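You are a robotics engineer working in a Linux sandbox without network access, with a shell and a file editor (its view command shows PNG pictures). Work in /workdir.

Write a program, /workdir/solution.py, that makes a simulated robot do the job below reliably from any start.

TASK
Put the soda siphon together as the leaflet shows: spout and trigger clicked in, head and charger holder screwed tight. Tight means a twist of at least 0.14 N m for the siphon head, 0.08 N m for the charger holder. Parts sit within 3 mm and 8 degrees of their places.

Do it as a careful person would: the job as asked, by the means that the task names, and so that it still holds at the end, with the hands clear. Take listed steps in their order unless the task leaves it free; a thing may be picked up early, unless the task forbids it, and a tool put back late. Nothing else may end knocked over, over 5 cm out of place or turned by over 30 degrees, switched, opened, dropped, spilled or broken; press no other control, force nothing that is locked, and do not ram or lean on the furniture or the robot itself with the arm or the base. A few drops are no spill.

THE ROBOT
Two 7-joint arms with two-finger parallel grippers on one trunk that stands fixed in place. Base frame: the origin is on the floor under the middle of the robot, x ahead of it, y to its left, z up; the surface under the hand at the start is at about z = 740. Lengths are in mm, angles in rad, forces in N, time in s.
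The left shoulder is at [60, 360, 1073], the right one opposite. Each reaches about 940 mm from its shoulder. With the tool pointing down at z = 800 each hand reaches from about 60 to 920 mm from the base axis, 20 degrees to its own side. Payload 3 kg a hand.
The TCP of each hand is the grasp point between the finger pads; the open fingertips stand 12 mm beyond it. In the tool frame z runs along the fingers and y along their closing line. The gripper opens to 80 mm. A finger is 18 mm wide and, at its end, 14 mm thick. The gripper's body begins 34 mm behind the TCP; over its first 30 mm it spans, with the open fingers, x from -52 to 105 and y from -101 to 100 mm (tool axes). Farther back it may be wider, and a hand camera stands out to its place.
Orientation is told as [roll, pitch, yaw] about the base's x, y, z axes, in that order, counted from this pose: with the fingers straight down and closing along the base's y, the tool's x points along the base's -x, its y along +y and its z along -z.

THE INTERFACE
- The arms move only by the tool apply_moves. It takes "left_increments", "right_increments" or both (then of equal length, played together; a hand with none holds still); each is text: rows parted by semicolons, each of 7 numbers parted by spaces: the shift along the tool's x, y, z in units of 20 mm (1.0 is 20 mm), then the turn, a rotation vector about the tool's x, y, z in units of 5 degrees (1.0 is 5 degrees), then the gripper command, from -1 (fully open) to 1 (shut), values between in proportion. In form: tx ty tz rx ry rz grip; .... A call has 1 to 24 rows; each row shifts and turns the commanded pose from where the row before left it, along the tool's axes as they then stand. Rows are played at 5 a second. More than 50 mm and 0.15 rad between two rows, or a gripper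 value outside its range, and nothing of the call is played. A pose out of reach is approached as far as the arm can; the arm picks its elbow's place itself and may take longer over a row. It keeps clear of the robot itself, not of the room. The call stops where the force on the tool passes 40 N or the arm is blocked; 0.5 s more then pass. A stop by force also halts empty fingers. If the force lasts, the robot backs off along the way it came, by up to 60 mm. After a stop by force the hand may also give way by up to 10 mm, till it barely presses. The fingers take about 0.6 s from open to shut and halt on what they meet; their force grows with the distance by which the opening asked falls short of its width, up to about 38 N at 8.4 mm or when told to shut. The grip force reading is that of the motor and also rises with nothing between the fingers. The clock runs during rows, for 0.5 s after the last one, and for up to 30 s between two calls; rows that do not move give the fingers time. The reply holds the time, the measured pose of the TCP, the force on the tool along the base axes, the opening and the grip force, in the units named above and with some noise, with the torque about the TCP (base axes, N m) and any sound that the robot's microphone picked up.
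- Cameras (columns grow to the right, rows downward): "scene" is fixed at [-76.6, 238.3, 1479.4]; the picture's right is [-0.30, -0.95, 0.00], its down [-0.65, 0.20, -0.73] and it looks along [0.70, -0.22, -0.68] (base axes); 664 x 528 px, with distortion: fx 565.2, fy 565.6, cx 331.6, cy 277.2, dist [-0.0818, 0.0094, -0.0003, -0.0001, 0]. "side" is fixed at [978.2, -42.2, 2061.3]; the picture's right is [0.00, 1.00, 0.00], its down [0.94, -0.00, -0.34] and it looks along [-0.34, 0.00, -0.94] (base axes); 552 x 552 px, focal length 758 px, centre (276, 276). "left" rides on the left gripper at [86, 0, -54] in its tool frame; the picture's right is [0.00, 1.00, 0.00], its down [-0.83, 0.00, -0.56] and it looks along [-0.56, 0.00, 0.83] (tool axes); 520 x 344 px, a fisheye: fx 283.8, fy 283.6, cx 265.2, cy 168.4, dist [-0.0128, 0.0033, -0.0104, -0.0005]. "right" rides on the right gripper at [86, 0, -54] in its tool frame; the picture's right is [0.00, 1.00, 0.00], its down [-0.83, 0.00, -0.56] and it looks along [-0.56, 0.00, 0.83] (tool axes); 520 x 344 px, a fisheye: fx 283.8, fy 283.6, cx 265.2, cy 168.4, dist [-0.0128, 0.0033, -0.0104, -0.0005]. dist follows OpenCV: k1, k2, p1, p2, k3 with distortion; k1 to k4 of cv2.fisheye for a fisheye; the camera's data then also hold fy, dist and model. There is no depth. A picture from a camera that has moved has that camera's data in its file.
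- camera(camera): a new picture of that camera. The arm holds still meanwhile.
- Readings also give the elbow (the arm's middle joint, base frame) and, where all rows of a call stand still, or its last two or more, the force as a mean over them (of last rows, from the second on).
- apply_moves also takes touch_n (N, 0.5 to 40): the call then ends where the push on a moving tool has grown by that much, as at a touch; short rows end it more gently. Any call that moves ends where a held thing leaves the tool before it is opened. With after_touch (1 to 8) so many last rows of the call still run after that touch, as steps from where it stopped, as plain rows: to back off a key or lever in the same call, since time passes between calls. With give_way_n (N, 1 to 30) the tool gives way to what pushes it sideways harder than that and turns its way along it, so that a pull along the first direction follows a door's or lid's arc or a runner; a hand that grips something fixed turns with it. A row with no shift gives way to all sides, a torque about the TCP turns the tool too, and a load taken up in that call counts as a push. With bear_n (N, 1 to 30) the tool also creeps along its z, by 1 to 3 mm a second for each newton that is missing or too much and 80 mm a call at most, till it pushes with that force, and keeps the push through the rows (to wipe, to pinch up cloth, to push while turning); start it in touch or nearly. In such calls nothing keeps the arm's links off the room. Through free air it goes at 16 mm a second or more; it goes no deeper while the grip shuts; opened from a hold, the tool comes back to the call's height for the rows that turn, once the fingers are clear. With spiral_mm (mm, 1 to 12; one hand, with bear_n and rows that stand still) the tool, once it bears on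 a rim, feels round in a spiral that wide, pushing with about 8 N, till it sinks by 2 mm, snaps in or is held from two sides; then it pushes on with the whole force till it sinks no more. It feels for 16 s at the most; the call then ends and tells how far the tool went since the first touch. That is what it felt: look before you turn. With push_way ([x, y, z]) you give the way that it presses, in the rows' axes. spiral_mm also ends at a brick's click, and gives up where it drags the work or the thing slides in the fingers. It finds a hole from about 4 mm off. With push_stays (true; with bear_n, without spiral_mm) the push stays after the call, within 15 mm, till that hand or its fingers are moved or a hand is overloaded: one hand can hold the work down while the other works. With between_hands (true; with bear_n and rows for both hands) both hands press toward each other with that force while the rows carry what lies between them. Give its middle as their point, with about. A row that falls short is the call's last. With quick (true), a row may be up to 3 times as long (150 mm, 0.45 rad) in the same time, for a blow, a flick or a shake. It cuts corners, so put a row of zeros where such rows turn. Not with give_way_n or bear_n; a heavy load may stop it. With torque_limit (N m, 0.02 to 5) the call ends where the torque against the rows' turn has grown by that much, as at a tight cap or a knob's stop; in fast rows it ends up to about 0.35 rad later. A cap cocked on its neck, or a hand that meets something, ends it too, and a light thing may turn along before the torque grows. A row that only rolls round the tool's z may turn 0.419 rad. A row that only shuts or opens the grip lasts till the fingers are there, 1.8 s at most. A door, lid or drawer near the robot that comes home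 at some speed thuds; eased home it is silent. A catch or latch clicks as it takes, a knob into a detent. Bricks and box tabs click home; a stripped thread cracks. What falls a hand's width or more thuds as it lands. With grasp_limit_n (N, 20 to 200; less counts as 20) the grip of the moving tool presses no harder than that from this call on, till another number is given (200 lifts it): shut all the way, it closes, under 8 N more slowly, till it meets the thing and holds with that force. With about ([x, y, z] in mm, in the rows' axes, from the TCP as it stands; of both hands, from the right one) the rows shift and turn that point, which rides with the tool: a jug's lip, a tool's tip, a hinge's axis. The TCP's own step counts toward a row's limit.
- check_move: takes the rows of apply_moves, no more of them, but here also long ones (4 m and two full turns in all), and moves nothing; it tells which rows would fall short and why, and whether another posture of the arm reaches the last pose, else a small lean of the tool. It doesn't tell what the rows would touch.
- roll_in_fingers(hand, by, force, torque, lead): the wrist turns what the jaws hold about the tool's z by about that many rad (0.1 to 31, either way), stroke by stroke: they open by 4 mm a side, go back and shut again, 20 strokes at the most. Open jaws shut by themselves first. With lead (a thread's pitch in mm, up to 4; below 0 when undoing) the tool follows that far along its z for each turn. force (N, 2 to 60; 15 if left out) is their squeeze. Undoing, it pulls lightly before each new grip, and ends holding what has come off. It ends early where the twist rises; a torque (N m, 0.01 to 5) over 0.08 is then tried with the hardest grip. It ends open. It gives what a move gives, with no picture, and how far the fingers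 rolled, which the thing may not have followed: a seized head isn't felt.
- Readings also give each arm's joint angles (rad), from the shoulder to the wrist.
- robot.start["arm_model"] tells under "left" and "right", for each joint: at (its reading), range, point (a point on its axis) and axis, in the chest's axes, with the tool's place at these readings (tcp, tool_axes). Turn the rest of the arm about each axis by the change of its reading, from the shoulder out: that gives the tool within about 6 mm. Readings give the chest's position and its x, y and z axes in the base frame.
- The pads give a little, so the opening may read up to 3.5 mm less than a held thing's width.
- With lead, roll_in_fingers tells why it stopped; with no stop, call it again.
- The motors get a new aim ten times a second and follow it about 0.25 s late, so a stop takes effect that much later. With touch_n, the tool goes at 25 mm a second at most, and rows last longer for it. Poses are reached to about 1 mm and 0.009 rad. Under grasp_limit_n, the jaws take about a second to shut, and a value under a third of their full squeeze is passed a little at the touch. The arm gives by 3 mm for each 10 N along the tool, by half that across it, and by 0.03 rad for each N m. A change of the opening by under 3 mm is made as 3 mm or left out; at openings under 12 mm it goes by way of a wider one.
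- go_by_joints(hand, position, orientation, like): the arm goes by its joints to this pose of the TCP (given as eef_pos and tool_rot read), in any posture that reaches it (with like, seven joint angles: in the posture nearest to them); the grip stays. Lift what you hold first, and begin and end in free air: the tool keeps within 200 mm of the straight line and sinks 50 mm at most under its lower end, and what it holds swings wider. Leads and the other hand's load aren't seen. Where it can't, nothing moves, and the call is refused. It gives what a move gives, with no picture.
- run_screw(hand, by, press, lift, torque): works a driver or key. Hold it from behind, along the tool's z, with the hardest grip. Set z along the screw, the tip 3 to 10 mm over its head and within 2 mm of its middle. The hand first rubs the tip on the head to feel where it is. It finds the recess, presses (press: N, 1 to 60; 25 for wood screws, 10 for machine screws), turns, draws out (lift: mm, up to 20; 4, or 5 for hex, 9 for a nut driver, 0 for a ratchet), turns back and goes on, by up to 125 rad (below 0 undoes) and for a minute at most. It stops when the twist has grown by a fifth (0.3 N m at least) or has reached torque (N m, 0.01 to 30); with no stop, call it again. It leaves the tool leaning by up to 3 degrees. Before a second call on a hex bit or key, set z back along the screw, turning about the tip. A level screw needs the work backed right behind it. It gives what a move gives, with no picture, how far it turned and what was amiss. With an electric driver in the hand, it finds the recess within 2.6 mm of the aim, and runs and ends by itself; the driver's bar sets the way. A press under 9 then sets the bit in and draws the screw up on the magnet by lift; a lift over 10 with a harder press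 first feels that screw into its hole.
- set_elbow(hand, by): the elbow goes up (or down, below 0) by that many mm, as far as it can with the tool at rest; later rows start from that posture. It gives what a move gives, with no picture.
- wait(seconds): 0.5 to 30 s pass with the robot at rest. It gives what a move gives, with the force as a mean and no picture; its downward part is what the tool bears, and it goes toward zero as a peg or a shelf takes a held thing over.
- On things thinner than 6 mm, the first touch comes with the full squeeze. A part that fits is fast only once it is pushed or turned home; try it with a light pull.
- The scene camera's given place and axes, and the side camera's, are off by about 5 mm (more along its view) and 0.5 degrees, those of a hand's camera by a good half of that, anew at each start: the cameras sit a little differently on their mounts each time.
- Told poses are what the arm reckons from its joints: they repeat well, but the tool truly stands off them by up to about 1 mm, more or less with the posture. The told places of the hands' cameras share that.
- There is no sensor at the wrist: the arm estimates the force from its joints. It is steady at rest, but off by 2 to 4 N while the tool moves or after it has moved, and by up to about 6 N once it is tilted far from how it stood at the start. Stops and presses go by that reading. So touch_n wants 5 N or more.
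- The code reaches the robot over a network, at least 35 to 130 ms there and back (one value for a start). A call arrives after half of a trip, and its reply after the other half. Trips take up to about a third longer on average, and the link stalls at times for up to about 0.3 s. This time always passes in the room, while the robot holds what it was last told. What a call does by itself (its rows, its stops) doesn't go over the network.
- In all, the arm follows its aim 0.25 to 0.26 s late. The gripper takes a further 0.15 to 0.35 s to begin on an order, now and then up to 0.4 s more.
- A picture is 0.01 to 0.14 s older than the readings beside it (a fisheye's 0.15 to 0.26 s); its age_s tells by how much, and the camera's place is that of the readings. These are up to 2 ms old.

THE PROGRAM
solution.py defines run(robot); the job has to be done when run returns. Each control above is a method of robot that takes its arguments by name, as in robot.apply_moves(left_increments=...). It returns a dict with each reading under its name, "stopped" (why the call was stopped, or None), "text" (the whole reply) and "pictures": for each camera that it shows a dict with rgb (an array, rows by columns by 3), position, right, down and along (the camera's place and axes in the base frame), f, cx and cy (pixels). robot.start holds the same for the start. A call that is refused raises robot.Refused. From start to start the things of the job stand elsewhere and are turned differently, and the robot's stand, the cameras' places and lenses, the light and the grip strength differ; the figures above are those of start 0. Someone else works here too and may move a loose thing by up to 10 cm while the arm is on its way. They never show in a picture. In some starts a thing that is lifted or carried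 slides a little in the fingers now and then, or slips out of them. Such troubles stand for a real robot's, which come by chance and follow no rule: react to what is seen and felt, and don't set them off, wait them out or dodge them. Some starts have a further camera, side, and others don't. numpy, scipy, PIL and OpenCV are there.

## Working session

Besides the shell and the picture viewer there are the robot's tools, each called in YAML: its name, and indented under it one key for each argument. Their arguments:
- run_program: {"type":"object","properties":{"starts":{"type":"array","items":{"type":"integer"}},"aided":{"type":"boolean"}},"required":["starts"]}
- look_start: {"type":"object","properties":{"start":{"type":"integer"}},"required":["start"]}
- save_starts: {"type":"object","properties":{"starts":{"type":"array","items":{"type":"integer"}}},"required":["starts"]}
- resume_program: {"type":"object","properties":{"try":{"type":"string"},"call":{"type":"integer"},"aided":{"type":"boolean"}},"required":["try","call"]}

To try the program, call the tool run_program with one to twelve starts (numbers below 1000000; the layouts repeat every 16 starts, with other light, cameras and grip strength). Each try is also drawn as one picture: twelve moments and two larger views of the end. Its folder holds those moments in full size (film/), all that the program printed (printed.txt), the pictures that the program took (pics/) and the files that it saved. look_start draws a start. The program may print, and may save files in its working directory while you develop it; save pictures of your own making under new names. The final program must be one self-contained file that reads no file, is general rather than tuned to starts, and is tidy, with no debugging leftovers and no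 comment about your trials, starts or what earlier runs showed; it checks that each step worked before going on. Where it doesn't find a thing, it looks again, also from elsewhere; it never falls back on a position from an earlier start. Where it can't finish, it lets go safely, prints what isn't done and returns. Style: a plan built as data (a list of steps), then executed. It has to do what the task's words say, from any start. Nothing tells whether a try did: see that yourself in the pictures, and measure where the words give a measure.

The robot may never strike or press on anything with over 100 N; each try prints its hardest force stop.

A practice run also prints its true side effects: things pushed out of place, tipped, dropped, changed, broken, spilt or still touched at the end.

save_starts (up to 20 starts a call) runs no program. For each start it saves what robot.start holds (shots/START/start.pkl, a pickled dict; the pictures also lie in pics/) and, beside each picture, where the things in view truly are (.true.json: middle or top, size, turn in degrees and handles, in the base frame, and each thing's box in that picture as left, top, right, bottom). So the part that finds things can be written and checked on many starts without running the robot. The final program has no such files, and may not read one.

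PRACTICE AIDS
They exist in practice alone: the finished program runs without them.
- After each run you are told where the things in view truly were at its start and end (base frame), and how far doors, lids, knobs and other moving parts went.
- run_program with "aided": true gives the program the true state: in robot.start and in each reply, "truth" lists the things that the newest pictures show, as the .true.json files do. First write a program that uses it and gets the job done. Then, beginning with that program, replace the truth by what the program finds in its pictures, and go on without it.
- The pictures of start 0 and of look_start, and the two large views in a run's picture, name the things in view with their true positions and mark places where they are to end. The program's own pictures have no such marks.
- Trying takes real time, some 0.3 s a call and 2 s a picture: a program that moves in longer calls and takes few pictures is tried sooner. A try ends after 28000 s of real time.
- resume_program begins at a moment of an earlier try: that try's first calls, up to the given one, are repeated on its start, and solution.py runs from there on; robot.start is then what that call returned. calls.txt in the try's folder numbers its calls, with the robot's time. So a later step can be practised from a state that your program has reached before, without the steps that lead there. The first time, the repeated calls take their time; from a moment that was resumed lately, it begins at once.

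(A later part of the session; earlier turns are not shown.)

```bash
cd /workdir && cat src/e_vision.py src/f_finder.py
```

```text
# ---------------------------------------------------------------- pictures

def sample(image, pixels):
    pixels = np.asarray(pixels, np.float32)
    flat = pixels.reshape(-1, 2)
    width = 1024
    padded = np.pad(flat, ((0, -len(flat) % width + width), (0, 0))).reshape(-1, width, 2)
    values = cv2.remap(image, padded, None, cv2.INTER_LINEAR, borderMode=cv2.BORDER_REPLICATE)
    return values.reshape(-1, *image.shape[2:])[:len(flat)].reshape(pixels.shape[:-1] + image.shape[2:])


class View:
    """One picture of a hand's fisheye camera."""

    def __init__(self, picture, hand, tool, opening, mount=CAMERA_MOUNT):
        self.picture, self.hand, self.tool, self.opening = picture, hand, tool, opening
        self.rgb = picture["rgb"]
        self.focal = np.array([picture["f"], picture.get("fy", picture["f"])])
        self.centre = np.array([picture["cx"], picture["cy"]])
        self.lens = np.r_[np.asarray(picture["dist"])[::-1], 1.0]
        self.frame = tool @ mount

    def recalibrated(self, mount, offset):
        return View(self.picture, self.hand, pose(offset) @ self.tool, self.opening, mount)

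    @property
    def eye(self):
        return self.frame[:3, 3]

    def project(self, points):
        local = (points - self.eye) @ self.frame[:3, :3]
        angle = np.minimum(np.arctan2(norm(local[..., :2]), local[..., 2]), 1.3)
        return self.centre + self.focal * unit(local[..., :2]) * (angle * np.polyval(self.lens, angle ** 2))[..., None]

    def rays(self, pixels):
        """Directions in the camera's own axes."""
        flat = (pixels - self.centre) / self.focal
        angle = bent = norm(flat)
        for _ in range(8):
            angle = bent / np.polyval(self.lens, angle ** 2)
        return np.concatenate([unit(flat) * np.sin(angle)[..., None], np.cos(angle)[..., None]], -1)

    @cached_property
    def smooth(self):
        return cv2.GaussianBlur(self.rgb.astype(np.float32), (0, 0), 0.6)

    @cached_property
    def free(self):
        """Where the picture shows something other than the hand itself."""
        height, width = self.rgb.shape[:2]
        pixels = np.dstack(np.meshgrid(np.arange(width), np.arange(height)))
        mask = (norm((pixels - self.centre) / self.focal) < 1.02).astype(np.uint8)
        mask[:3] = mask[-3:] = mask[:, :3] = mask[:, -3:] = 0
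        for solid in finger_solids(self.opening) + HAND_BODY[:1]:
            corners = carry(self.tool @ solid.frame, lattice(-np.array(solid.half), solid.half, 8))
            cv2.fillConvexPoly(mask, cv2.convexHull(np.round(self.project(corners)).astype(np.int32)), 0)
        return cv2.erode(mask, np.ones((5, 5), np.uint8)).astype(np.float32)

    @cached_property
    def grain(self):
        """The edges' strength from 0 to 1, as a vector at twice the angle of their normal."""
        logs = np.log(self.smooth + 20)
        dx, dy = (cv2.Sobel(logs, cv2.CV_32F, k, 1 - k) / 8 for k in (1, 0))
        field = np.dstack([np.sum(dx * dx - dy * dy, 2), np.sum(2 * dx * dy, 2)])
        return field / (norm(field)[..., None] + 0.05 ** 2) * self.free[..., None]

    @cached_property
    def looks(self):
        """For each pixel: redness, yellowness, brightness against the picture's, and edges round it."""
        red, green, blue = np.log(self.smooth + 8).transpose(2, 0, 1)
        return np.dstack([red - green, green - blue, red - np.percentile(red, 75).astype(np.float32),
                          cv2.GaussianBlur(norm(self.grain), (0, 0), 2.0)])

    def shows(self, points, blockers=()):
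        seen = sample(self.free, self.project(points)) > 0.99
        for solid in blockers:
            if solid.distance(self.eye) > 10:
                seen &= ~solid.hides(points, self.eye)
        return seen

    def outline(self, shape, place, blockers=()):
        """The shape's edges in this picture: points in the shape's frame, pixels, normals, weights."""
        points, along, outer = shape.edges(carry(inverse(place), self.eye))
        world = carry(place, points)
        pixels = self.project(world)
        run = self.project(carry(place, points + 0.1 * along)) - pixels
        scale = norm(run) * 10 * norm(world - self.eye) / self.focal[0]
        seen = self.shows(world, blockers) & (scale > 0.25)
        weights = np.minimum(scale, 1) * np.where(outer, 1.0, 0.6)
        return points[seen], pixels[seen], unit(run[seen, ::-1] * [1, -1]), weights[seen]

    def contrast(self, pixels, normals, offsets):
        """How sharply the colour changes across each edge, at offsets along its normal, from 0 to 1."""
        lines = pixels[:, None] + normals[:, None] * offsets[:, None]
        side = np.stack([normals[:, 1], -normals[:, 0]], 1)[:, None]
        ahead, behind = (sum(sample(self.smooth, lines + 0.7 * way * normals[:, None] + k * side) for k in (-1, 1)) / 2
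                         for way in (1, -1))
        return norm(ahead - behind) / (norm(ahead + behind) / 2 + 60)


# ---------------------------------------------------------------- fitting a shape to pictures

@dataclass
class Fit:
    place: np.ndarray
    score: float


def best_of(fits):
    return max(fits, key=lambda found: found.score, default=Fit(np.eye(4), 0.0))


def nearest_edges(view, pixels, normals, reach):
    """For each edge point, the offset to the best edge close by, and how good that edge is."""
    offsets = np.arange(-np.ceil(2 * reach) - 1, np.ceil(2 * reach) + 1.1, 0.5)
    strength = view.contrast(pixels, normals, offsets)
    before, middle, after = strength[:, :-2], strength[:, 1:-1], strength[:, 2:]
    peaks = offsets[1:-1] + 0.25 * (after - before) / np.maximum(2 * middle - before - after, 1e-9)
    merit = np.where((middle >= before) & (middle > after), middle ** 2 / (middle ** 2 + 0.06 ** 2), 0)
    peaks = np.where(merit > 0, peaks, 0)
    best = (merit * middle ** 0.3 * np.exp(-0.5 * (peaks / reach) ** 2)).argmax(1)
    rows = np.arange(len(best))
    return peaks[rows, best], merit[rows, best]


def fit(shape, start, views, spread, reach=4.0, blockers=(), pivot=None):
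    """Moves a shape until its edges lie on those of the pictures.

    spread says how far it may shift (mm) and turn (degrees), along the base's axes or those of pivot.
    """
    pivot = pose(carry(start, shape.middle)) if pivot is None else pivot
    scale = np.array(spread, float) * np.r_[np.ones(3), np.radians(np.ones(3))]
    rest = inverse(pivot) @ start

    def placed(amounts):
        return pivot @ nudge(amounts * scale) @ rest

    amounts, score = np.zeros(6), 0.0
    for width in np.r_[np.geomspace(max(reach, 1.0), 1.0, 5), 1.0, 1.0]:
        place = placed(amounts)
        tried = np.array([placed(amounts + 0.01 * axis) for axis in np.eye(6)])
        rows = []
        for view in views:
            points, pixels, normals, weights = view.outline(shape, place, blockers)
            if len(points) > 5:
                moved = view.project(points @ tried[:, :3, :3].transpose(0, 2, 1) + tried[:, None, :3, 3])
                slopes = np.sum((moved - pixels) * normals, -1).T / 0.01
                rows.append((slopes, *nearest_edges(view, pixels, normals, width), weights))
        if not rows:
            return Fit(start, 0.0)
        slopes, offsets, merit, weights = (np.concatenate(column) for column in zip(*rows))
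        score = float(np.sum(weights * merit * np.exp(-0.5 * offsets ** 2)) / weights.sum())
        step = np.zeros(6)
        for _ in range(4):
            trust = weights * merit / (1 + ((offsets - slopes @ step) / (0.8 * width)) ** 2) ** 2 / width ** 2
            step = np.linalg.solve((slopes.T * trust) @ slopes + np.eye(6), (slopes.T * trust) @ offsets - amounts)
        amounts = amounts + step
    return Fit(placed(amounts), score)


# ---------------------------------------------------------------- calibration of the hand cameras

def match_views(views):
    """Pairs of rays that show the same spot: the two views' numbers, the two rays and their accuracy."""
    finder = cv2.SIFT_create(nfeatures=900, contrastThreshold=0.02)
    found = []
    for view in views:
        spots, marks = finder.detectAndCompute(cv2.cvtColor(view.rgb, cv2.COLOR_RGB2GRAY), view.free.astype(np.uint8))
        if len(spots) < 8:
            found.append(None)
            continue
        found.append((view.rays(np.array([spot.pt for spot in spots]) - 0.25),
                      np.sqrt(marks / marks.sum(1, keepdims=True)), np.array([spot.size for spot in spots])))
    pairs = []
    for i, j in itertools.combinations([k for k, item in enumerate(found) if item], 2):
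        base = views[j].eye - views[i].eye
        if not 40 < norm(base) < 450:
            continue
        (rays_i, marks_i, size_i), (rays_j, marks_j, size_j) = found[i], found[j]
        planes = unit(np.cross(base, rays_i @ views[i].frame[:3, :3].T))
        alike = np.where(np.abs(planes @ views[j].frame[:3, :3] @ rays_j.T) < 0.08, marks_i @ marks_j.T, 0)
        best = alike.argmax(1)
        second, first = np.sqrt(np.maximum(2 - 2 * np.sort(alike, 1)[:, -2:], 0)).T
        keep = np.flatnonzero((first < 0.75 * second) & (first < 0.49) & (alike.argmax(0)[best] == np.arange(len(best))))
        accuracy = (0.25 + 0.02 * (size_i[keep] + size_j[best[keep]])) / views[i].focal[0]
        pairs.append((np.full(len(keep), i), np.full(len(keep), j), rays_i[keep], rays_j[best[keep]], accuracy))
    if not pairs:
        raise Trouble("the pictures have nothing in common")
    return [np.concatenate(column) for column in zip(*pairs)]


def calibrate(views):
    """Finds how each camera sits on its hand and how far the two arms' readings disagree.

    Also gives the spots in space that the pictures agree on.
    """
    first, second, rays_a, rays_b, accuracy = match_views(views)
    side = np.array([HANDS.index(view.hand) for view in views])
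    told = np.array([view.tool @ CAMERA_MOUNT for view in views])
    mount_spread = np.array([4, 4, 4, 0.008, 0.008, 0.008])
    view_spread = np.array([0.15, 0.15, 0.15, 0.0003, 0.0003, 0.0003])

    def mounts(values):
        return np.array([nudge(six * mount_spread) for six in values[:12].reshape(2, 6)])

    def sight_lines(values):
        frames, own = told @ mounts(values)[side], values[15:].reshape(-1, 6) * view_spread
        eyes = frames[:, :3, 3] + np.outer(side - 0.5, values[12:15]) + own[:, :3]
        axes = Rotation.from_rotvec(own[:, 3:]).as_matrix() @ frames[:, :3, :3]
        return (eyes[first], np.einsum("nab,nb->na", axes[first], rays_a),
                eyes[second], np.einsum("nab,nb->na", axes[second], rays_b))

    def misses(values):
        eye_a, a, eye_b, b = sight_lines(values)
        base = unit(eye_b - eye_a)
        across_a, across_b = np.cross(base, a), np.cross(base, b)
        return np.sum(across_a * b, 1) / np.hypot(norm(across_a), norm(across_b)) / accuracy

    values = np.zeros(15 + 6 * len(views))
    for index, width in enumerate((20, 8, 4, 2, 1.5, 1.5, 1.5, 1.5)):
        miss = misses(values)
        if index in (0, 3):
            slopes = np.column_stack([(misses(values + 1e-3 * axis) - miss) / 1e-3 for axis in np.eye(len(values))])
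        weighted = slopes.T / (1 + (miss / width) ** 2) ** 2 / 3
        values -= np.linalg.solve(weighted @ slopes + np.eye(len(values)), weighted @ miss + values)
    eye_a, a, eye_b, b = sight_lines(values)
    normal = np.cross(a, b)
    depth = np.sum(np.cross(eye_b - eye_a, b) * normal, 1) / np.maximum(norm(normal) ** 2, 1e-9)
    good = (np.abs(misses(values)) < 2) & (norm(normal) > 0.2) & (depth > 80)
    return (dict(zip(HANDS, CAMERA_MOUNT @ mounts(values))), dict(zip(HANDS, np.outer((-0.5, 0.5), values[12:15]))),
            (eye_a + depth[:, None] * a)[good])


# ---------------------------------------------------------------- finding things in pictures

FOUND = 0.36
ROBOT_FRONT = 150.0


def paint(name, looks):
    """How much some pixels look like the thing, from 0 to 1."""
    low, high = np.array(PAINTS[name], np.float32).T
    return np.prod(np.clip(0.5 + np.minimum(looks - low, high - looks) / np.float32(PAINT_BLUR), 0, 1), -1)


def judged(name, found, views, blockers):
    """A fit, marked down where the colour inside its outline is not the thing's."""
    points = carry(found.place, SHAPES[name].balls[:, :3])
    looks = np.concatenate([sample(view.looks, view.project(points[view.shows(points, blockers)])) for view in views])
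    agreement = paint(name, looks).mean() if len(looks) else 0.0
    return Fit(found.place, found.score * min(1.0, 0.4 + 2 * agreement))


def likely_spots(name, rest, views, middle, radius):
    """The places round a middle where the pictures agree on the thing's colour, best first."""
    shape, step = SHAPES[name], 4.0
    line = np.arange(-radius, radius + step, step)
    spots = (middle + np.dstack([*np.meshgrid(line, line), np.zeros((len(line),) * 2)])).astype(np.float32)
    top = carry(rest, shape.points)[:, 2].max()
    total = np.zeros(spots.shape[:2] + (2,)) + [0, 1]
    for view in views:
        image = np.dstack([paint(name, view.looks) * view.free, view.free])
        for height in (0.5 * top, 0.85 * top):
            total += sample(image, view.project(spots + np.float32(height * Z)))
    agreed, width = total[..., 0] / total[..., 1], max(np.median(shape.size) / 4, 6) / step
    agreed = ndimage.gaussian_filter(agreed, 0.7 * width) - 0.8 * ndimage.gaussian_filter(agreed, 2.5 * width)
    peaks = (agreed == ndimage.maximum_filter(agreed, int(4 * max(width, 3)) + 1)) & (agreed > 0.15 * agreed.max())
    return spots[peaks][np.argsort(-agreed[peaks])].astype(float)


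def nearest_views(views, point, blockers, count=8):
    showing = [view for view in views if view.shows(point[None], blockers)[0]]
    return sorted(showing, key=lambda view: norm(view.eye - point))[:count]


def slide(shape, starts, views, shifts, step, blockers):
    """Each start, shifted to where its outline matches the pictures best; the best of them first."""
    marks, totals = np.zeros((len(starts), len(shifts))), np.full(len(starts), 1.0)
    for view in views:
        blur = 0.35 * step * view.focal[0] / norm(view.eye - starts[0][:3, 3])
        grain = cv2.GaussianBlur(view.grain, (0, 0), blur)
        for index, start in enumerate(starts):
            outline = view.outline(shape, start, blockers)
            points, pixels, normals, weights = (column[::max(1, len(column) // 60)] for column in outline)
            slopes = view.project(carry(start, points)[:, None] + np.eye(3)) - pixels[:, None]
            wanted = np.column_stack([normals[:, 0] ** 2 - normals[:, 1] ** 2, 2 * normals[:, 0] * normals[:, 1]])
            marks[index] += np.einsum("psk,pk->s", sample(grain, pixels[:, None] + shifts @ slopes),
                                      wanted * weights[:, None])
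            totals[index] += weights.sum()
    return [pose(shifts[marks[k].argmax()]) @ starts[k] for k in np.argsort(-marks.max(1) / totals)]


def track(shape, starts, shifts, views, spread, blockers, pivot=None):
    """Fits a shape where it was, at the first start, unless another start or a shift of it fits clearly better."""
    still = fit(shape, starts[0], views, spread, 4.0, blockers, pivot)
    moved = best_of(fit(shape, start, views, spread, 3.0, blockers, pivot)
                    for start in slide(shape, starts, views, shifts, 2.0, blockers)[:2])
    return moved if moved.score > still.score + 0.03 else still


def spins_unseen(name, place):
    return name in ROUND and abs(place[2, 2]) > 0.9


def freedom(name, place, scene):
    """How far a loose thing may be off a guess: on the block, or off the table, it may be raised or lean."""
    spin = 0 if spins_unseen(name, place) else 6
    if scene.on_block(name, place) or carry(place, SHAPES[name].points)[:, 2].min() > scene.table + 5:
        return 3, 3, 4, 6, 6, spin
    return 3, 3, 0.3, 0, 0, spin


def examine(name, rests, spot, views, scene):
    """The best fit of a thing near a spot."""
    shape, blockers = SHAPES[name], scene.blockers(name)
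    views = nearest_views(views, spot + carry(rests[0], shape.middle), blockers)
    if len(views) < 2:
        return best_of([])
    radius = 10 + 0.4 * np.ptp(carry(rests[0], shape.points)[:, :2], axis=0).max()
    step = max(3.0, radius / 11)
    starts = [pose(spot) @ turn(Z, yaw) @ rest for rest in rests
              for yaw in ([0] if spins_unseen(name, rest) else range(0, 360, 15))]
    shifts = lattice((-radius, -radius, 0), (radius, radius, 0), step)
    if any(scene.on_block(name, start) for start in starts):
        shifts = np.vstack([shifts, shifts + PLATE_TOP * Z])
    fits = (fit(shape, start, views, freedom(name, start, scene), 4.0, blockers)
            for start in slide(shape, starts, views[:5], shifts, step, blockers)[:4])
    found = best_of(found for found in fits if scene.may_be_at(name, found.place))
    if found.score > 0:
        found = fit(shape, found.place, views, freedom(name, found.place, scene), 3.0, blockers)
    return judged(name, found, views, blockers)


def find(name, ups, views, scene, middle, radius):
    """The best fit of a thing that lies with one of some sides up, within a radius of a middle."""
    rests = [SHAPES[name].resting(up) for up in ups]
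    spots = likely_spots(name, rests[0], views, np.r_[middle[:2], scene.table], radius)
    spots = [spot for spot in spots
             if spot[0] > ROBOT_FRONT and scene.has_room(name, np.r_[spot + 12 * Z, 3][None], ["block"])]
    return best_of(examine(name, rests, spot, views, scene) for spot in spots[:4 if name == "bottle" else 7])


def find_leaflet(spots, table):
    """Solids for the leaning leaflet and for the unseen room behind it."""
    spots = spots[spots[:, 2] > table + 15]
    if len(spots) < 50:
        return []
    corners = spots[np.random.default_rng(0).integers(len(spots), size=(400, 3))]
    normals = unit(np.cross(corners[:, 1] - corners[:, 0], corners[:, 2] - corners[:, 0]))
    near = np.abs(normals @ spots.T - np.sum(normals * corners[:, 0], 1)[:, None]) < 3
    sheet = spots[near[(near.sum(1) * (np.abs(np.abs(normals[:, 2]) - 0.5) < 0.35)).argmax()]]
    if len(sheet) < 50:
        return []
    middle = sheet.mean(0)
    normal = np.linalg.svd(sheet - middle, full_matrices=False)[2][2]
    axes = axes_zy(normal * np.sign(normal[2]), Z)
    foot = middle - axes[:, 1] * (middle[2] - table) / axes[2, 1]
    ends = np.percentile((sheet - foot) @ axes[:, 0], (0.5, 99.5))
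    far = norm(foot[:2] + np.outer(ends, axes[:2, 0])).argmax()
    low, high = ends + np.where(np.arange(2) == far, 300, 32) * (-1, 1)
    depth, height = LEAFLET_LENGTH * norm(axes[:2, 1]), LEAFLET_LENGTH * axes[2, 1]
    level = pose(foot, axes_zy(Z, axes[:, 1]))
    return [box((low, 0, -60), (high, LEAFLET_LENGTH, 1), pose(foot, axes)),
            box((low, depth, 0), (high, 1000, height), level),
            box((low - 200, depth + 60, 0), (high + 200, 1000, height), level)]
```

```bash
cd /workdir && cat src/g_pilot.py src/h_scout.py
```

```text
# ---------------------------------------------------------------- what stands where, and ways round it

FAR = 40.0
HEADROOM = 335.0
TABLE_GUESS = 740.0


def gap_to(solids, balls):
    """The room between some solids and each set of balls, up to FAR."""
    flat = balls.reshape(-1, 4)
    gaps = np.full(len(flat), FAR)
    x, y, z, radius = np.ascontiguousarray(flat.T)
    for solid in solids:
        middle, extent = solid.frame[:3, 3], np.abs(solid.frame[:3, :3]) @ solid.half + FAR
        near = np.flatnonzero(z - radius < middle[2] + extent[2])
        near = near[(np.abs(x[near] - middle[0]) - radius[near] < extent[0])
                    & (np.abs(y[near] - middle[1]) - radius[near] < extent[1])]
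        gaps[near] = np.minimum(gaps[near], solid.distance(flat[near, :3]) - radius[near])
    return gaps.reshape(balls.shape[:-1]).min(-1)


def ball_solids(balls):
    return [Solid(pose(ball[:3]), (ball[3],) * 3, True) for ball in balls]


@dataclass
class Scene:
    """What is known of the things on the table."""
    table: float = TABLE_GUESS
    places: dict = field(default_factory=dict)
    away: set = field(default_factory=set)  # held or lost: their places are only where they were last
    siphon: list = field(default_factory=lambda: ["bottle"])
    clutter: list = field(default_factory=list)
    decoys: list = field(default_factory=list)

    def knows(self, name):
        return name in self.places and name not in self.away

    def group(self, name):
        return self.siphon if name in self.siphon else [name]

    def note(self, name, place):
        """Notes a thing's place; what is joined with it goes along."""
        if name in self.places:
            change = place @ inverse(self.places[name])
            self.places.update({other: change @ self.places[other] for other in self.group(name)})
        self.places[name] = place
        self.away.discard(name)

    def join(self, name, place):
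        self.note(name, place)
        self.siphon.append(name)

    def lose(self, name, place):
        self.places[name] = place
        self.away.add(name)

    def doubt(self, name):
        """Notes that a thing may not be where it was taken to be."""
        self.away.add(name)
        self.decoys.append((name, self.places[name][:3, 3]))

    def home(self, name):
        return self.places[JOINTS[name].host] @ JOINTS[name].home

    def hulls(self, names):
        return [solid.moved(self.places[name]) for name in names if self.knows(name) for solid in SHAPES[name].hull]

    def cores(self, names):
        return [solid.moved(self.places[name]) for name in names if self.knows(name) for solid in SHAPES[name].core]

    def solids(self, without=()):
        return [solid.grown(5) for solid in self.clutter] + self.hulls(set(self.places) - set(without))

    def blockers(self, name):
        """The big things that may hide a thing from a camera."""
        others = {"bottle", "block", "head"} - set(self.group(name))
        return self.clutter[:1] + [solid for solid in self.cores(others) if min(solid.half) > 5]

    def on_block(self, name, place):
        """Whether a part lies over the drying block's plate."""
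        if name in ("block", "bottle") or not self.knows("block"):
            return False
        points = carry(inverse(self.places["block"]) @ place, SHAPES[name].points)
        return bool(np.all(np.abs(points[:, :2]) < SHAPES["block"].size[:2] / 2 + 2, 1).any())

    def has_room(self, name, balls, without=()):
        """Whether a thing could fill some balls, for all else that is known."""
        others = set(self.places) - {*without, *self.group(name)}
        return name == "block" or gap_to(self.clutter[1:] + self.hulls(others), balls) > -3

    def may_be_at(self, name, place):
        """Whether there is room there, and the place has not been doubted twice."""
        doubts = sum(name == other and norm(place[:3, 3] - spot) < 8 for other, spot in self.decoys)
        balls = carry_balls([place], SHAPES[name].balls)[0]
        return doubts < 2 and self.has_room(name, balls, ["block"] * (name == "tube"))


@dataclass
class Route:
    """Poses from free air down to a goal, with the posture at the first."""
    hand: str
    poses: np.ndarray
    joints: np.ndarray
    index: int
    merit: float


def best_route(routes):
    return max(routes, key=lambda route: route.merit, default=None)


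def rider(opening, load=None):
    """Balls round a hand and its load; those of the hand's body keep some more distance."""
    balls = [HAND_BALLS + [0, 0, 0, 3], finger_balls(opening)]
    if load:
        balls.append(carry_balls([load.seat], SHAPES[load.name].balls)[0])
    return np.vstack(balls)


def hand_solids(tool, opening):
    return [solid.moved(tool) for solid in HAND_BODY + finger_solids(opening)]


class Pilot:
    """Plans and makes the arms' ways through free air."""

    def __init__(self, body, scene):
        self.body, self.scene = body, scene
        self.loads = dict.fromkeys(HANDS)
        self.parked = dict.fromkeys(HANDS, False)
        self.exits = {}  # poses by way of which hands have to leave where they are
        self.mishaps = []  # hands and their poses where something went wrong

    def holder(self):
        """The hand that holds a part, if any does."""
        return next((hand for hand, load in self.loads.items() if load), None)

    def dread(self, hand, tools):
        """A cost for each pose, by how often something went wrong at about that pose."""
        costs = np.zeros(tools.shape[:-2])
        for place in (place for other, place in self.mishaps if other == hand):
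            alike = np.einsum("...ab,ab->...", tools[..., :3, :3], place[:3, :3]) > 2.8
            costs += 4 * (alike & (norm(tools[..., :3, 3] - place[:3, 3]) < 30))
        return costs

    def held_place(self, hand):
        return self.body.tool(hand) @ self.loads[hand].seat

    def hand_solids(self, hand):
        return hand_solids(self.body.tool(hand), self.body.opening(hand))

    def arm_solids(self, hand):
        """A whole arm as it stands."""
        load = self.loads[hand]
        held = [solid.moved(self.held_place(hand)) for solid in SHAPES[load.name].hull] if load else []
        return self.hand_solids(hand) + held + ball_solids(self.body.arms[hand].balls(self.body.joints(hand))[0])

    def lift_needed(self, tools, balls):
        """How far the poses have to rise until all that rides on them is well above everything on the table."""
        lowest = (tools[:, 2, :3] @ balls[:, :3].T - balls[:, 3]).min(1) + tools[:, 2, 3]
        top = max([self.scene.table + HEADROOM] + [self.scene.places[name][2, 3] + SHAPES[name].size[2] + 70
                                                   for name in self.scene.siphon[1:]])
        return np.maximum(top - lowest, 0)

    def routes(self, hand, ways, balls, solids, costs=0.0, least=1.0, high_balls=None):
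        """The usable ones of some ways (each a few poses), best first; each starts in free air."""
        ways, arm = np.asarray(ways), self.body.arms[hand]
        gates = raised(ways[:, 0], self.lift_needed(ways[:, 0], balls if high_balls is None else high_balls))
        ways = np.concatenate([arm.within_reach(gates)[:, None], ways], 1)
        gaps, margins, joints = np.full(len(ways), FAR), np.ones(len(ways)), np.zeros((len(ways), 7))
        left = np.flatnonzero((arm.stretch(ways.reshape(-1, 4, 4)).reshape(len(ways), -1) < FULL_STRETCH).all(1))
        for stage in range(ways.shape[1] - 1, -1, -1):
            for share in (0, 0.12, 0.3, 0.6) if stage else (0,):
                riding = carry_balls(ways[left, stage], balls)
                riding[..., :3] += share * (ways[left, stage - 1] - ways[left, stage])[:, None, :3, 3]
                gaps[left] = np.minimum(gaps[left], gap_to(solids, riding))
                left = left[(gaps[left] > least) & ((riding[..., 2] - riding[..., 3]).min(1) > self.scene.table + 0.5)]
            if len(left) == 0:
                return []
            joints[left], ok = arm.solve(ways[left, stage], None if stage == ways.shape[1] - 1 else joints[left])
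            margins[left] = np.minimum(margins[left], arm.margin(joints[left]))
            links = arm.balls(joints[left]) + [0, 0, 0, 5]
            gaps[left] = np.minimum(gaps[left], gap_to(solids, links))
            left = left[ok & (margins[left] > 0.04) & (gaps[left] > least)
                        & ((links[..., 2] - links[..., 3]).min(1) > self.scene.table)]
        merit = (2 * np.log(np.clip(gaps, 0.1, 15) / 15) + 2 * np.log(np.clip(margins, 0.01, 0.4) / 0.4)
                 - self.dread(hand, ways).max(1) - costs)
        return [Route(hand, ways[k], joints[k], k, merit[k]) for k in sorted(left, key=lambda k: -merit[k])]

    def check_load(self, hand):
        load = self.loads[hand]
        if load and self.body.opening(hand) < 2:
            self.scene.lose(load.name, self.held_place(hand))
            self.loads[hand] = None
            raise Trouble(f"the {load.name} slipped out of the {hand} hand")

    def arrive(self, hand, stopped):
        """Checks the load after a move, and hands on why the move was stopped."""
        self.parked[hand] = False
        if stopped and self.loads[hand]:
            self.body.call("wait", seconds=0.8)
        self.check_load(hand)
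        return stopped

    def feel(self, hand, targets, step, touch):
        """Goes slowly through the targets; tells whether it met something."""
        return bool(self.arrive(hand, self.body.follow(hand, targets, step, touch_n=touch)))

    def move(self, hand, targets, step=25.0, **options):
        if stopped := self.arrive(hand, self.body.follow(hand, targets, step, **options)):
            raise Trouble(f"the {hand} hand was stopped: {stopped}")

    def aim(self, hand, point, target):
        """Brings a point of the tool's frame to a target, making up for what the arm falls short."""
        for _ in range(3):
            miss = target - carry(self.body.tool(hand), point)
            if norm(miss[:2]) < 0.6 and abs(miss[2]) < 1:
                break
            self.move(hand, [pose(miss - unit(miss) * min(norm(miss) / 2, 0.5)) @ self.body.tool(hand)])

    def ease(self, hand):
        """Takes back a downward push."""
        for _ in range(3):
            if (push := self.body.force(hand)[2]) < 5:
                break
            self.move(hand, [raised(self.body.tool(hand), 0.35 * push)], 4)

    def rise(self, hand):
        if hand in self.exits:
            self.move(hand, [self.exits.pop(hand)])
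        here = self.body.tool(hand)[None]
        lift = self.lift_needed(here, rider(self.body.opening(hand), self.loads[hand]))[0]
        if lift > 5:
            self.move(hand, self.body.arms[hand].within_reach([raised(here[0], lift * k / 3) for k in (1, 2, 3)]), 30)

    def swing(self, hand, target, joints, splits=1):
        """Goes through free air to a pose in a posture; in two halves, if the whole way is refused."""
        self.rise(hand)
        try:
            stopped = self.body.swing(hand, target, joints)
        except Refusal:
            if not splits:
                self.mishaps.append((hand, target))
                raise
            arm, halfway = self.body.arms[hand], (self.body.joints(hand) + joints) / 2
            tools = arm.tools(halfway)
            tools = arm.within_reach(raised(tools, self.lift_needed(tools, rider(WIDEST, self.loads[hand]))))
            self.swing(hand, tools[0], arm.solve(tools, halfway)[0][0], splits - 1)
            self.swing(hand, target, joints, splits - 1)
            return
        if self.arrive(hand, stopped):
            raise Trouble(f"the {hand} arm was stopped: {stopped}")

    def park(self, hand):
        if not self.parked[hand]:
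            arm = self.body.arms[hand]
            target = pose(arm.shoulder + [240, np.sign(arm.shoulder[1]) * 160, 180], TOOL_DOWN)
            self.swing(hand, target, arm.solve([target])[0][0], 2)
            self.parked[hand] = True

    def enter(self, route, stages=1):
        """Swings to the route's start and goes down its first stages."""
        self.swing(route.hand, route.poses[0], route.joints)
        self.move(route.hand, route.poses[1:1 + stages])

    def back_off(self, hand, distance=55.0):
        self.move(hand, [self.body.tool(hand) @ shift(z=-distance)], 15)


# ---------------------------------------------------------------- looking for things and at them

# Sights of the left hand, mirrored for the right: x of the spot looked at, the view's heading, its lean.
SWEEP = [(350, 0, 10), (560, 0, 35), (820, -15, 38), (760, -70, 22), (560, -90, 35), (360, -130, 28),
         (480, 180, 25), (420, 70, 25), (720, 35, 25)]
OVERVIEW = (260, 40, -160)
SEARCH_ORDER = ("bottle", "tube", "head", "holder", "sleeve", "seal", "trigger", "spout", "charger")


class Scout:
    """Finds and measures the things with the hand cameras."""

    def __init__(self, pilot):
        self.pilot, self.body, self.scene = pilot, pilot.body, pilot.scene
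        self.middle = np.array([580.0, 0.0, 0.0])
        self.sightings = {}
        self.ground = None

    def tour(self, hand, sights, height=400.0):
        """Pictures of the table from free air; a sight is x, y, heading and lean."""
        self.pilot.park(OTHER[hand])
        arm, views = self.body.arms[hand], []
        if not self.pilot.loads[hand]:
            self.pilot.rise(hand)
            self.body.jaws(hand, WIDEST)
        for x, y, way, lean in sights:
            spot, way = np.array([x, y, self.scene.table]), heading(way)
            tool = camera_at(spot + height * (Z - way * np.tan(np.radians(lean))), spot, way)[None]
            tool = raised(tool, self.pilot.lift_needed(tool, rider(WIDEST, self.pilot.loads[hand])))
            tool = arm.within_reach(tool)
            joints, ok = arm.solve(tool)
            if ok[0] and arm.margin(joints)[0] > 0.05:
                try:
                    self.pilot.swing(hand, tool[0], joints[0], 0)
                except Refusal:
                    continue
                views.append(self.body.look(hand))
        return views

    def sweep(self):
        return [view for hand, side in zip(HANDS, (1, -1))
                for view in self.tour(hand, [(x, self.middle[1], side * way, lean) for x, way, lean in SWEEP])]

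    def look_round(self, spot):
        hand = min(HANDS, key=lambda h: norm(self.body.arms[h].shoulder - spot) + 200 * bool(self.pilot.loads[h]))
        outward = bearing(spot - self.body.arms[hand].shoulder)
        return self.tour(hand, [(*spot[:2], outward + way, lean)
                                for way, lean in ((-120, 20), (-55, 25), (0, 12), (0, 35), (55, 25), (120, 20))])

    def survey(self):
        """Finds the bottle, looks the table over round it, calibrates the cameras and finds all things."""
        views = []
        for hand, side in zip(HANDS, (1, -1)):
            views += self.tour(hand, [(520, side * y, 0, 15) for y in OVERVIEW], 520)
            bottle = find("bottle", [Z], views, self.scene, self.middle, 650)
            if bottle.score > FOUND:
                self.middle[1] = bottle.place[1, 3]
                break
        views = self.sweep()
        self.body.mounts, offsets, spots = calibrate(views)
        views = [view.recalibrated(self.body.mounts[view.hand], offsets[view.hand]) for view in views]
        self.body.offsets = {hand: self.body.offsets[hand] + offsets[hand] for hand in HANDS}
        self.map(views, spots)

    def map(self, views, spots):
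        self.scene.clutter = find_leaflet(spots, self.scene.table)
        for name in SEARCH_ORDER:
            self.spot(name, views, self.middle, 450, [USUAL_RESTS[name]])
        if not self.scene.knows("bottle"):
            raise Trouble("the bottle is nowhere to be seen")
        rises = [fit(SHAPES[name], place, self.sightings[name], (2, 2, 4, 0, 0, 0), 3.0,
                     self.scene.blockers(name)).place[2, 3] - place[2, 3]
                 for name, place in self.scene.places.items() if not self.scene.on_block(name, place)]
        self.scene.table += np.median(rises)
        self.scene.places = {name: raised(place, np.median(rises)) for name, place in self.scene.places.items()}
        self.ground = np.vstack([carry(place, SHAPES[name].middle)[:2] for name, place in self.scene.places.items()])

    def spot(self, name, views, middle, radius, rests, dropped=False):
        """Looks for a thing in some views; rests are sets of sides that may be up."""
        fits = []
        if name == "tube" and self.spot("block", views, middle, radius, [[Z]]):
            place, blockers = self.scene.places["block"] @ TUBE_HOLE, self.scene.blockers(name)
            near = nearest_views(views, carry(place, SHAPES[name].middle), blockers)
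            if self.scene.may_be_at(name, place):
                fits.append(fit(SHAPES[name], place, near, (2, 2, 1, 1, 1, 0), 3.0, blockers))
        if best_of(fits).score < FOUND:
            fits += [find(name, ups, views, self.scene, middle, radius) for ups in rests]
        if dropped and (near := nearest_views(views, self.scene.home(name)[:3, 3], [])):
            fits.append(judged(name, self.measure(name, self.scene.home(name), near), near, self.screens([name])))
        found = best_of(fits)
        if found.score < FOUND:
            return False
        self.scene.note(name, found.place)
        self.sightings[name] = nearest_views(views, carry(found.place, SHAPES[name].middle), self.scene.blockers(name))
        return True

    def need(self, name):
        """Looks for a lost thing: round where it was last, then over the whole table."""
        if self.scene.knows(name):
            return
        rests = [USUAL_RESTS[name]] + [[up] for up in FALLEN_RESTS[name]]
        last = carry(self.scene.places[name], SHAPES[name].middle) if name in self.scene.places else None
        dropped = last is not None and name in JOINTS and norm((last - self.scene.home(name)[:3, 3])[:2]) < 100
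        if not (last is not None and self.spot(name, self.look_round(last), last, 220, rests, dropped)
                or self.spot(name, self.sweep(), self.middle, 550, rests)):
            raise Trouble(f"the {name} is nowhere to be seen")
        if name == "bottle" and "head" in self.scene.siphon:
            self.follow_siphon(self.sightings[name], range(0, 360, 10))

    def confirm(self, name, hand):
        """Measures a loose part from close above; gives its place if that is much as it was known."""
        view, shape, place = self.body.look(hand), SHAPES[name], self.scene.places[name]
        spread, blockers = freedom(name, place, self.scene), self.scene.blockers(name)
        found = best_of(fit(shape, start, [view], spread, 6.0, blockers)
                        for start in [place] + [place @ twin for twin in TWINS.get(name, [])])
        if found.score < FOUND:
            self.scene.doubt(name)
            raise Trouble(f"the {name} is not where it was")
        found = fit(shape, found.place, [view] + self.sightings[name], spread, 2.0, blockers)
        self.scene.note(name, found.place)
        if norm(carry(found.place, shape.points) - carry(place, shape.points)).max() > 12:
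            self.sightings[name] = []
            raise Trouble(f"the {name} lies otherwise than it did")
        return found.place

    def screens(self, without=()):
        """The hands, their loads and the siphon, as far as they hide other things."""
        solids = self.scene.cores(set(self.scene.siphon) - set(without))
        for hand, load in self.pilot.loads.items():
            solids += self.pilot.hand_solids(hand)
            if load and load.name not in without:
                solids += [solid.moved(self.pilot.held_place(hand)) for solid in SHAPES[load.name].core]
        return solids

    def follow_load(self, hand, views):
        """Measures how a part sits between the fingers, where it may have slid or swung."""
        load, tool = self.pilot.loads[hand], self.body.tool(hand)
        starts = [tool @ turn(Y, angle) @ load.seat for angle in sorted(range(-40, 41, 5), key=abs)]
        found = track(SHAPES[load.name], starts, lattice((-14, 0, -14), (14, 0, 14), 2) @ tool[:3, :3].T, views,
                      (2, 0.6, 2, 1.5, 4, 1.5), self.screens([load.name]), tool)
        if found.score < FOUND:
            raise Trouble(f"the {load.name} cannot be made out in the {hand} hand")
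        load.grip = replace(load.grip, pose=inverse(found.place) @ tool)

    def follow_siphon(self, views, spins=(0, -12, 12, -24, 24)):
        """Measures where the siphon stands and, once it has its head, how it is turned."""
        if "head" in self.scene.siphon:
            name, spread = "head", (2, 2, 0.5, 0, 0, 4)
            spins = [*spins, 180] if self.scene.siphon[-1] == "head" else spins
        else:
            name, spread, spins = "bottle", (2, 2, 0, 0, 0, 0), [0]
        place = self.scene.places[name]
        found = track(SHAPES[name], [place @ turn(Z, spin) for spin in spins], lattice((-16, -16, 0), (16, 16, 0), 2),
                      views, spread, self.screens([name]), place)
        if found.score < FOUND:
            self.scene.away.add("bottle")
            raise Trouble("the siphon is not where it was")
        self.scene.note(name, found.place)
        self.scene.places["bottle"][2, 3] = self.scene.table

    def measure(self, name, place, views):
        """Fits a part that should sit in the siphon at about a place, but may stand high or lean."""
        shape, blockers = SHAPES[name], self.screens([name])
        starts = [place] + [place @ turn(heading(way), 18) for way in range(0, 360, 45)]
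        found = track(shape, starts, lattice((-6, -6, -2), (6, 6, 14), 2), views, (2, 2, 3, 4, 4, 3 * (name not in ROUND)),
                      blockers)
        looks_like_its_seat = name == "seal"
        return judged(name, found, views, blockers) if looks_like_its_seat else found

    def watch(self, hand, point, tools):
        """Posts the other hand where its camera sees a point from the side, clear of some poses of this one."""
        opening = self.body.opening(hand)
        busy = self.pilot.arm_solids(hand) + [solid for tool in tools for solid in hand_solids(tool, opening)]
        screens = self.scene.hulls(self.scene.siphon) + self.pilot.hand_solids(hand) + self.scene.clutter[:1]
        screens = [solid for solid in screens if solid.distance(point) > 0]
        ways, costs = [], []
        for distance, dip, way in itertools.product((190, 230, 280, 340), (12, 25, 38), range(0, 360, 15)):
            sight = heading(way) * np.cos(np.radians(dip)) - Z * np.sin(np.radians(dip))
            eye = point - distance * sight
            if not any(solid.hides(point[None], eye)[0] for solid in screens):
                tool = camera_at(eye, point, Z)
                ways.append([pose(-60 * heading(way)) @ tool, tool])
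                costs.append(distance / 40 + 4 * (1 - abs(sight @ tools[0][:3, 1])))
        solids = self.scene.solids() + [solid.grown(15) for solid in busy]
        route = best_route(self.pilot.routes(OTHER[hand], ways, rider(WIDEST), solids, np.array(costs)) if ways else [])
        if not route:
            raise Trouble(f"the {OTHER[hand]} hand finds no place to watch from")
        self.body.jaws(route.hand, WIDEST)
        self.pilot.enter(route, 2)
        self.pilot.exits[route.hand] = route.poses[1]

    def both_look(self, hand):
        return [self.body.look(hand), self.body.look(OTHER[hand])]
```

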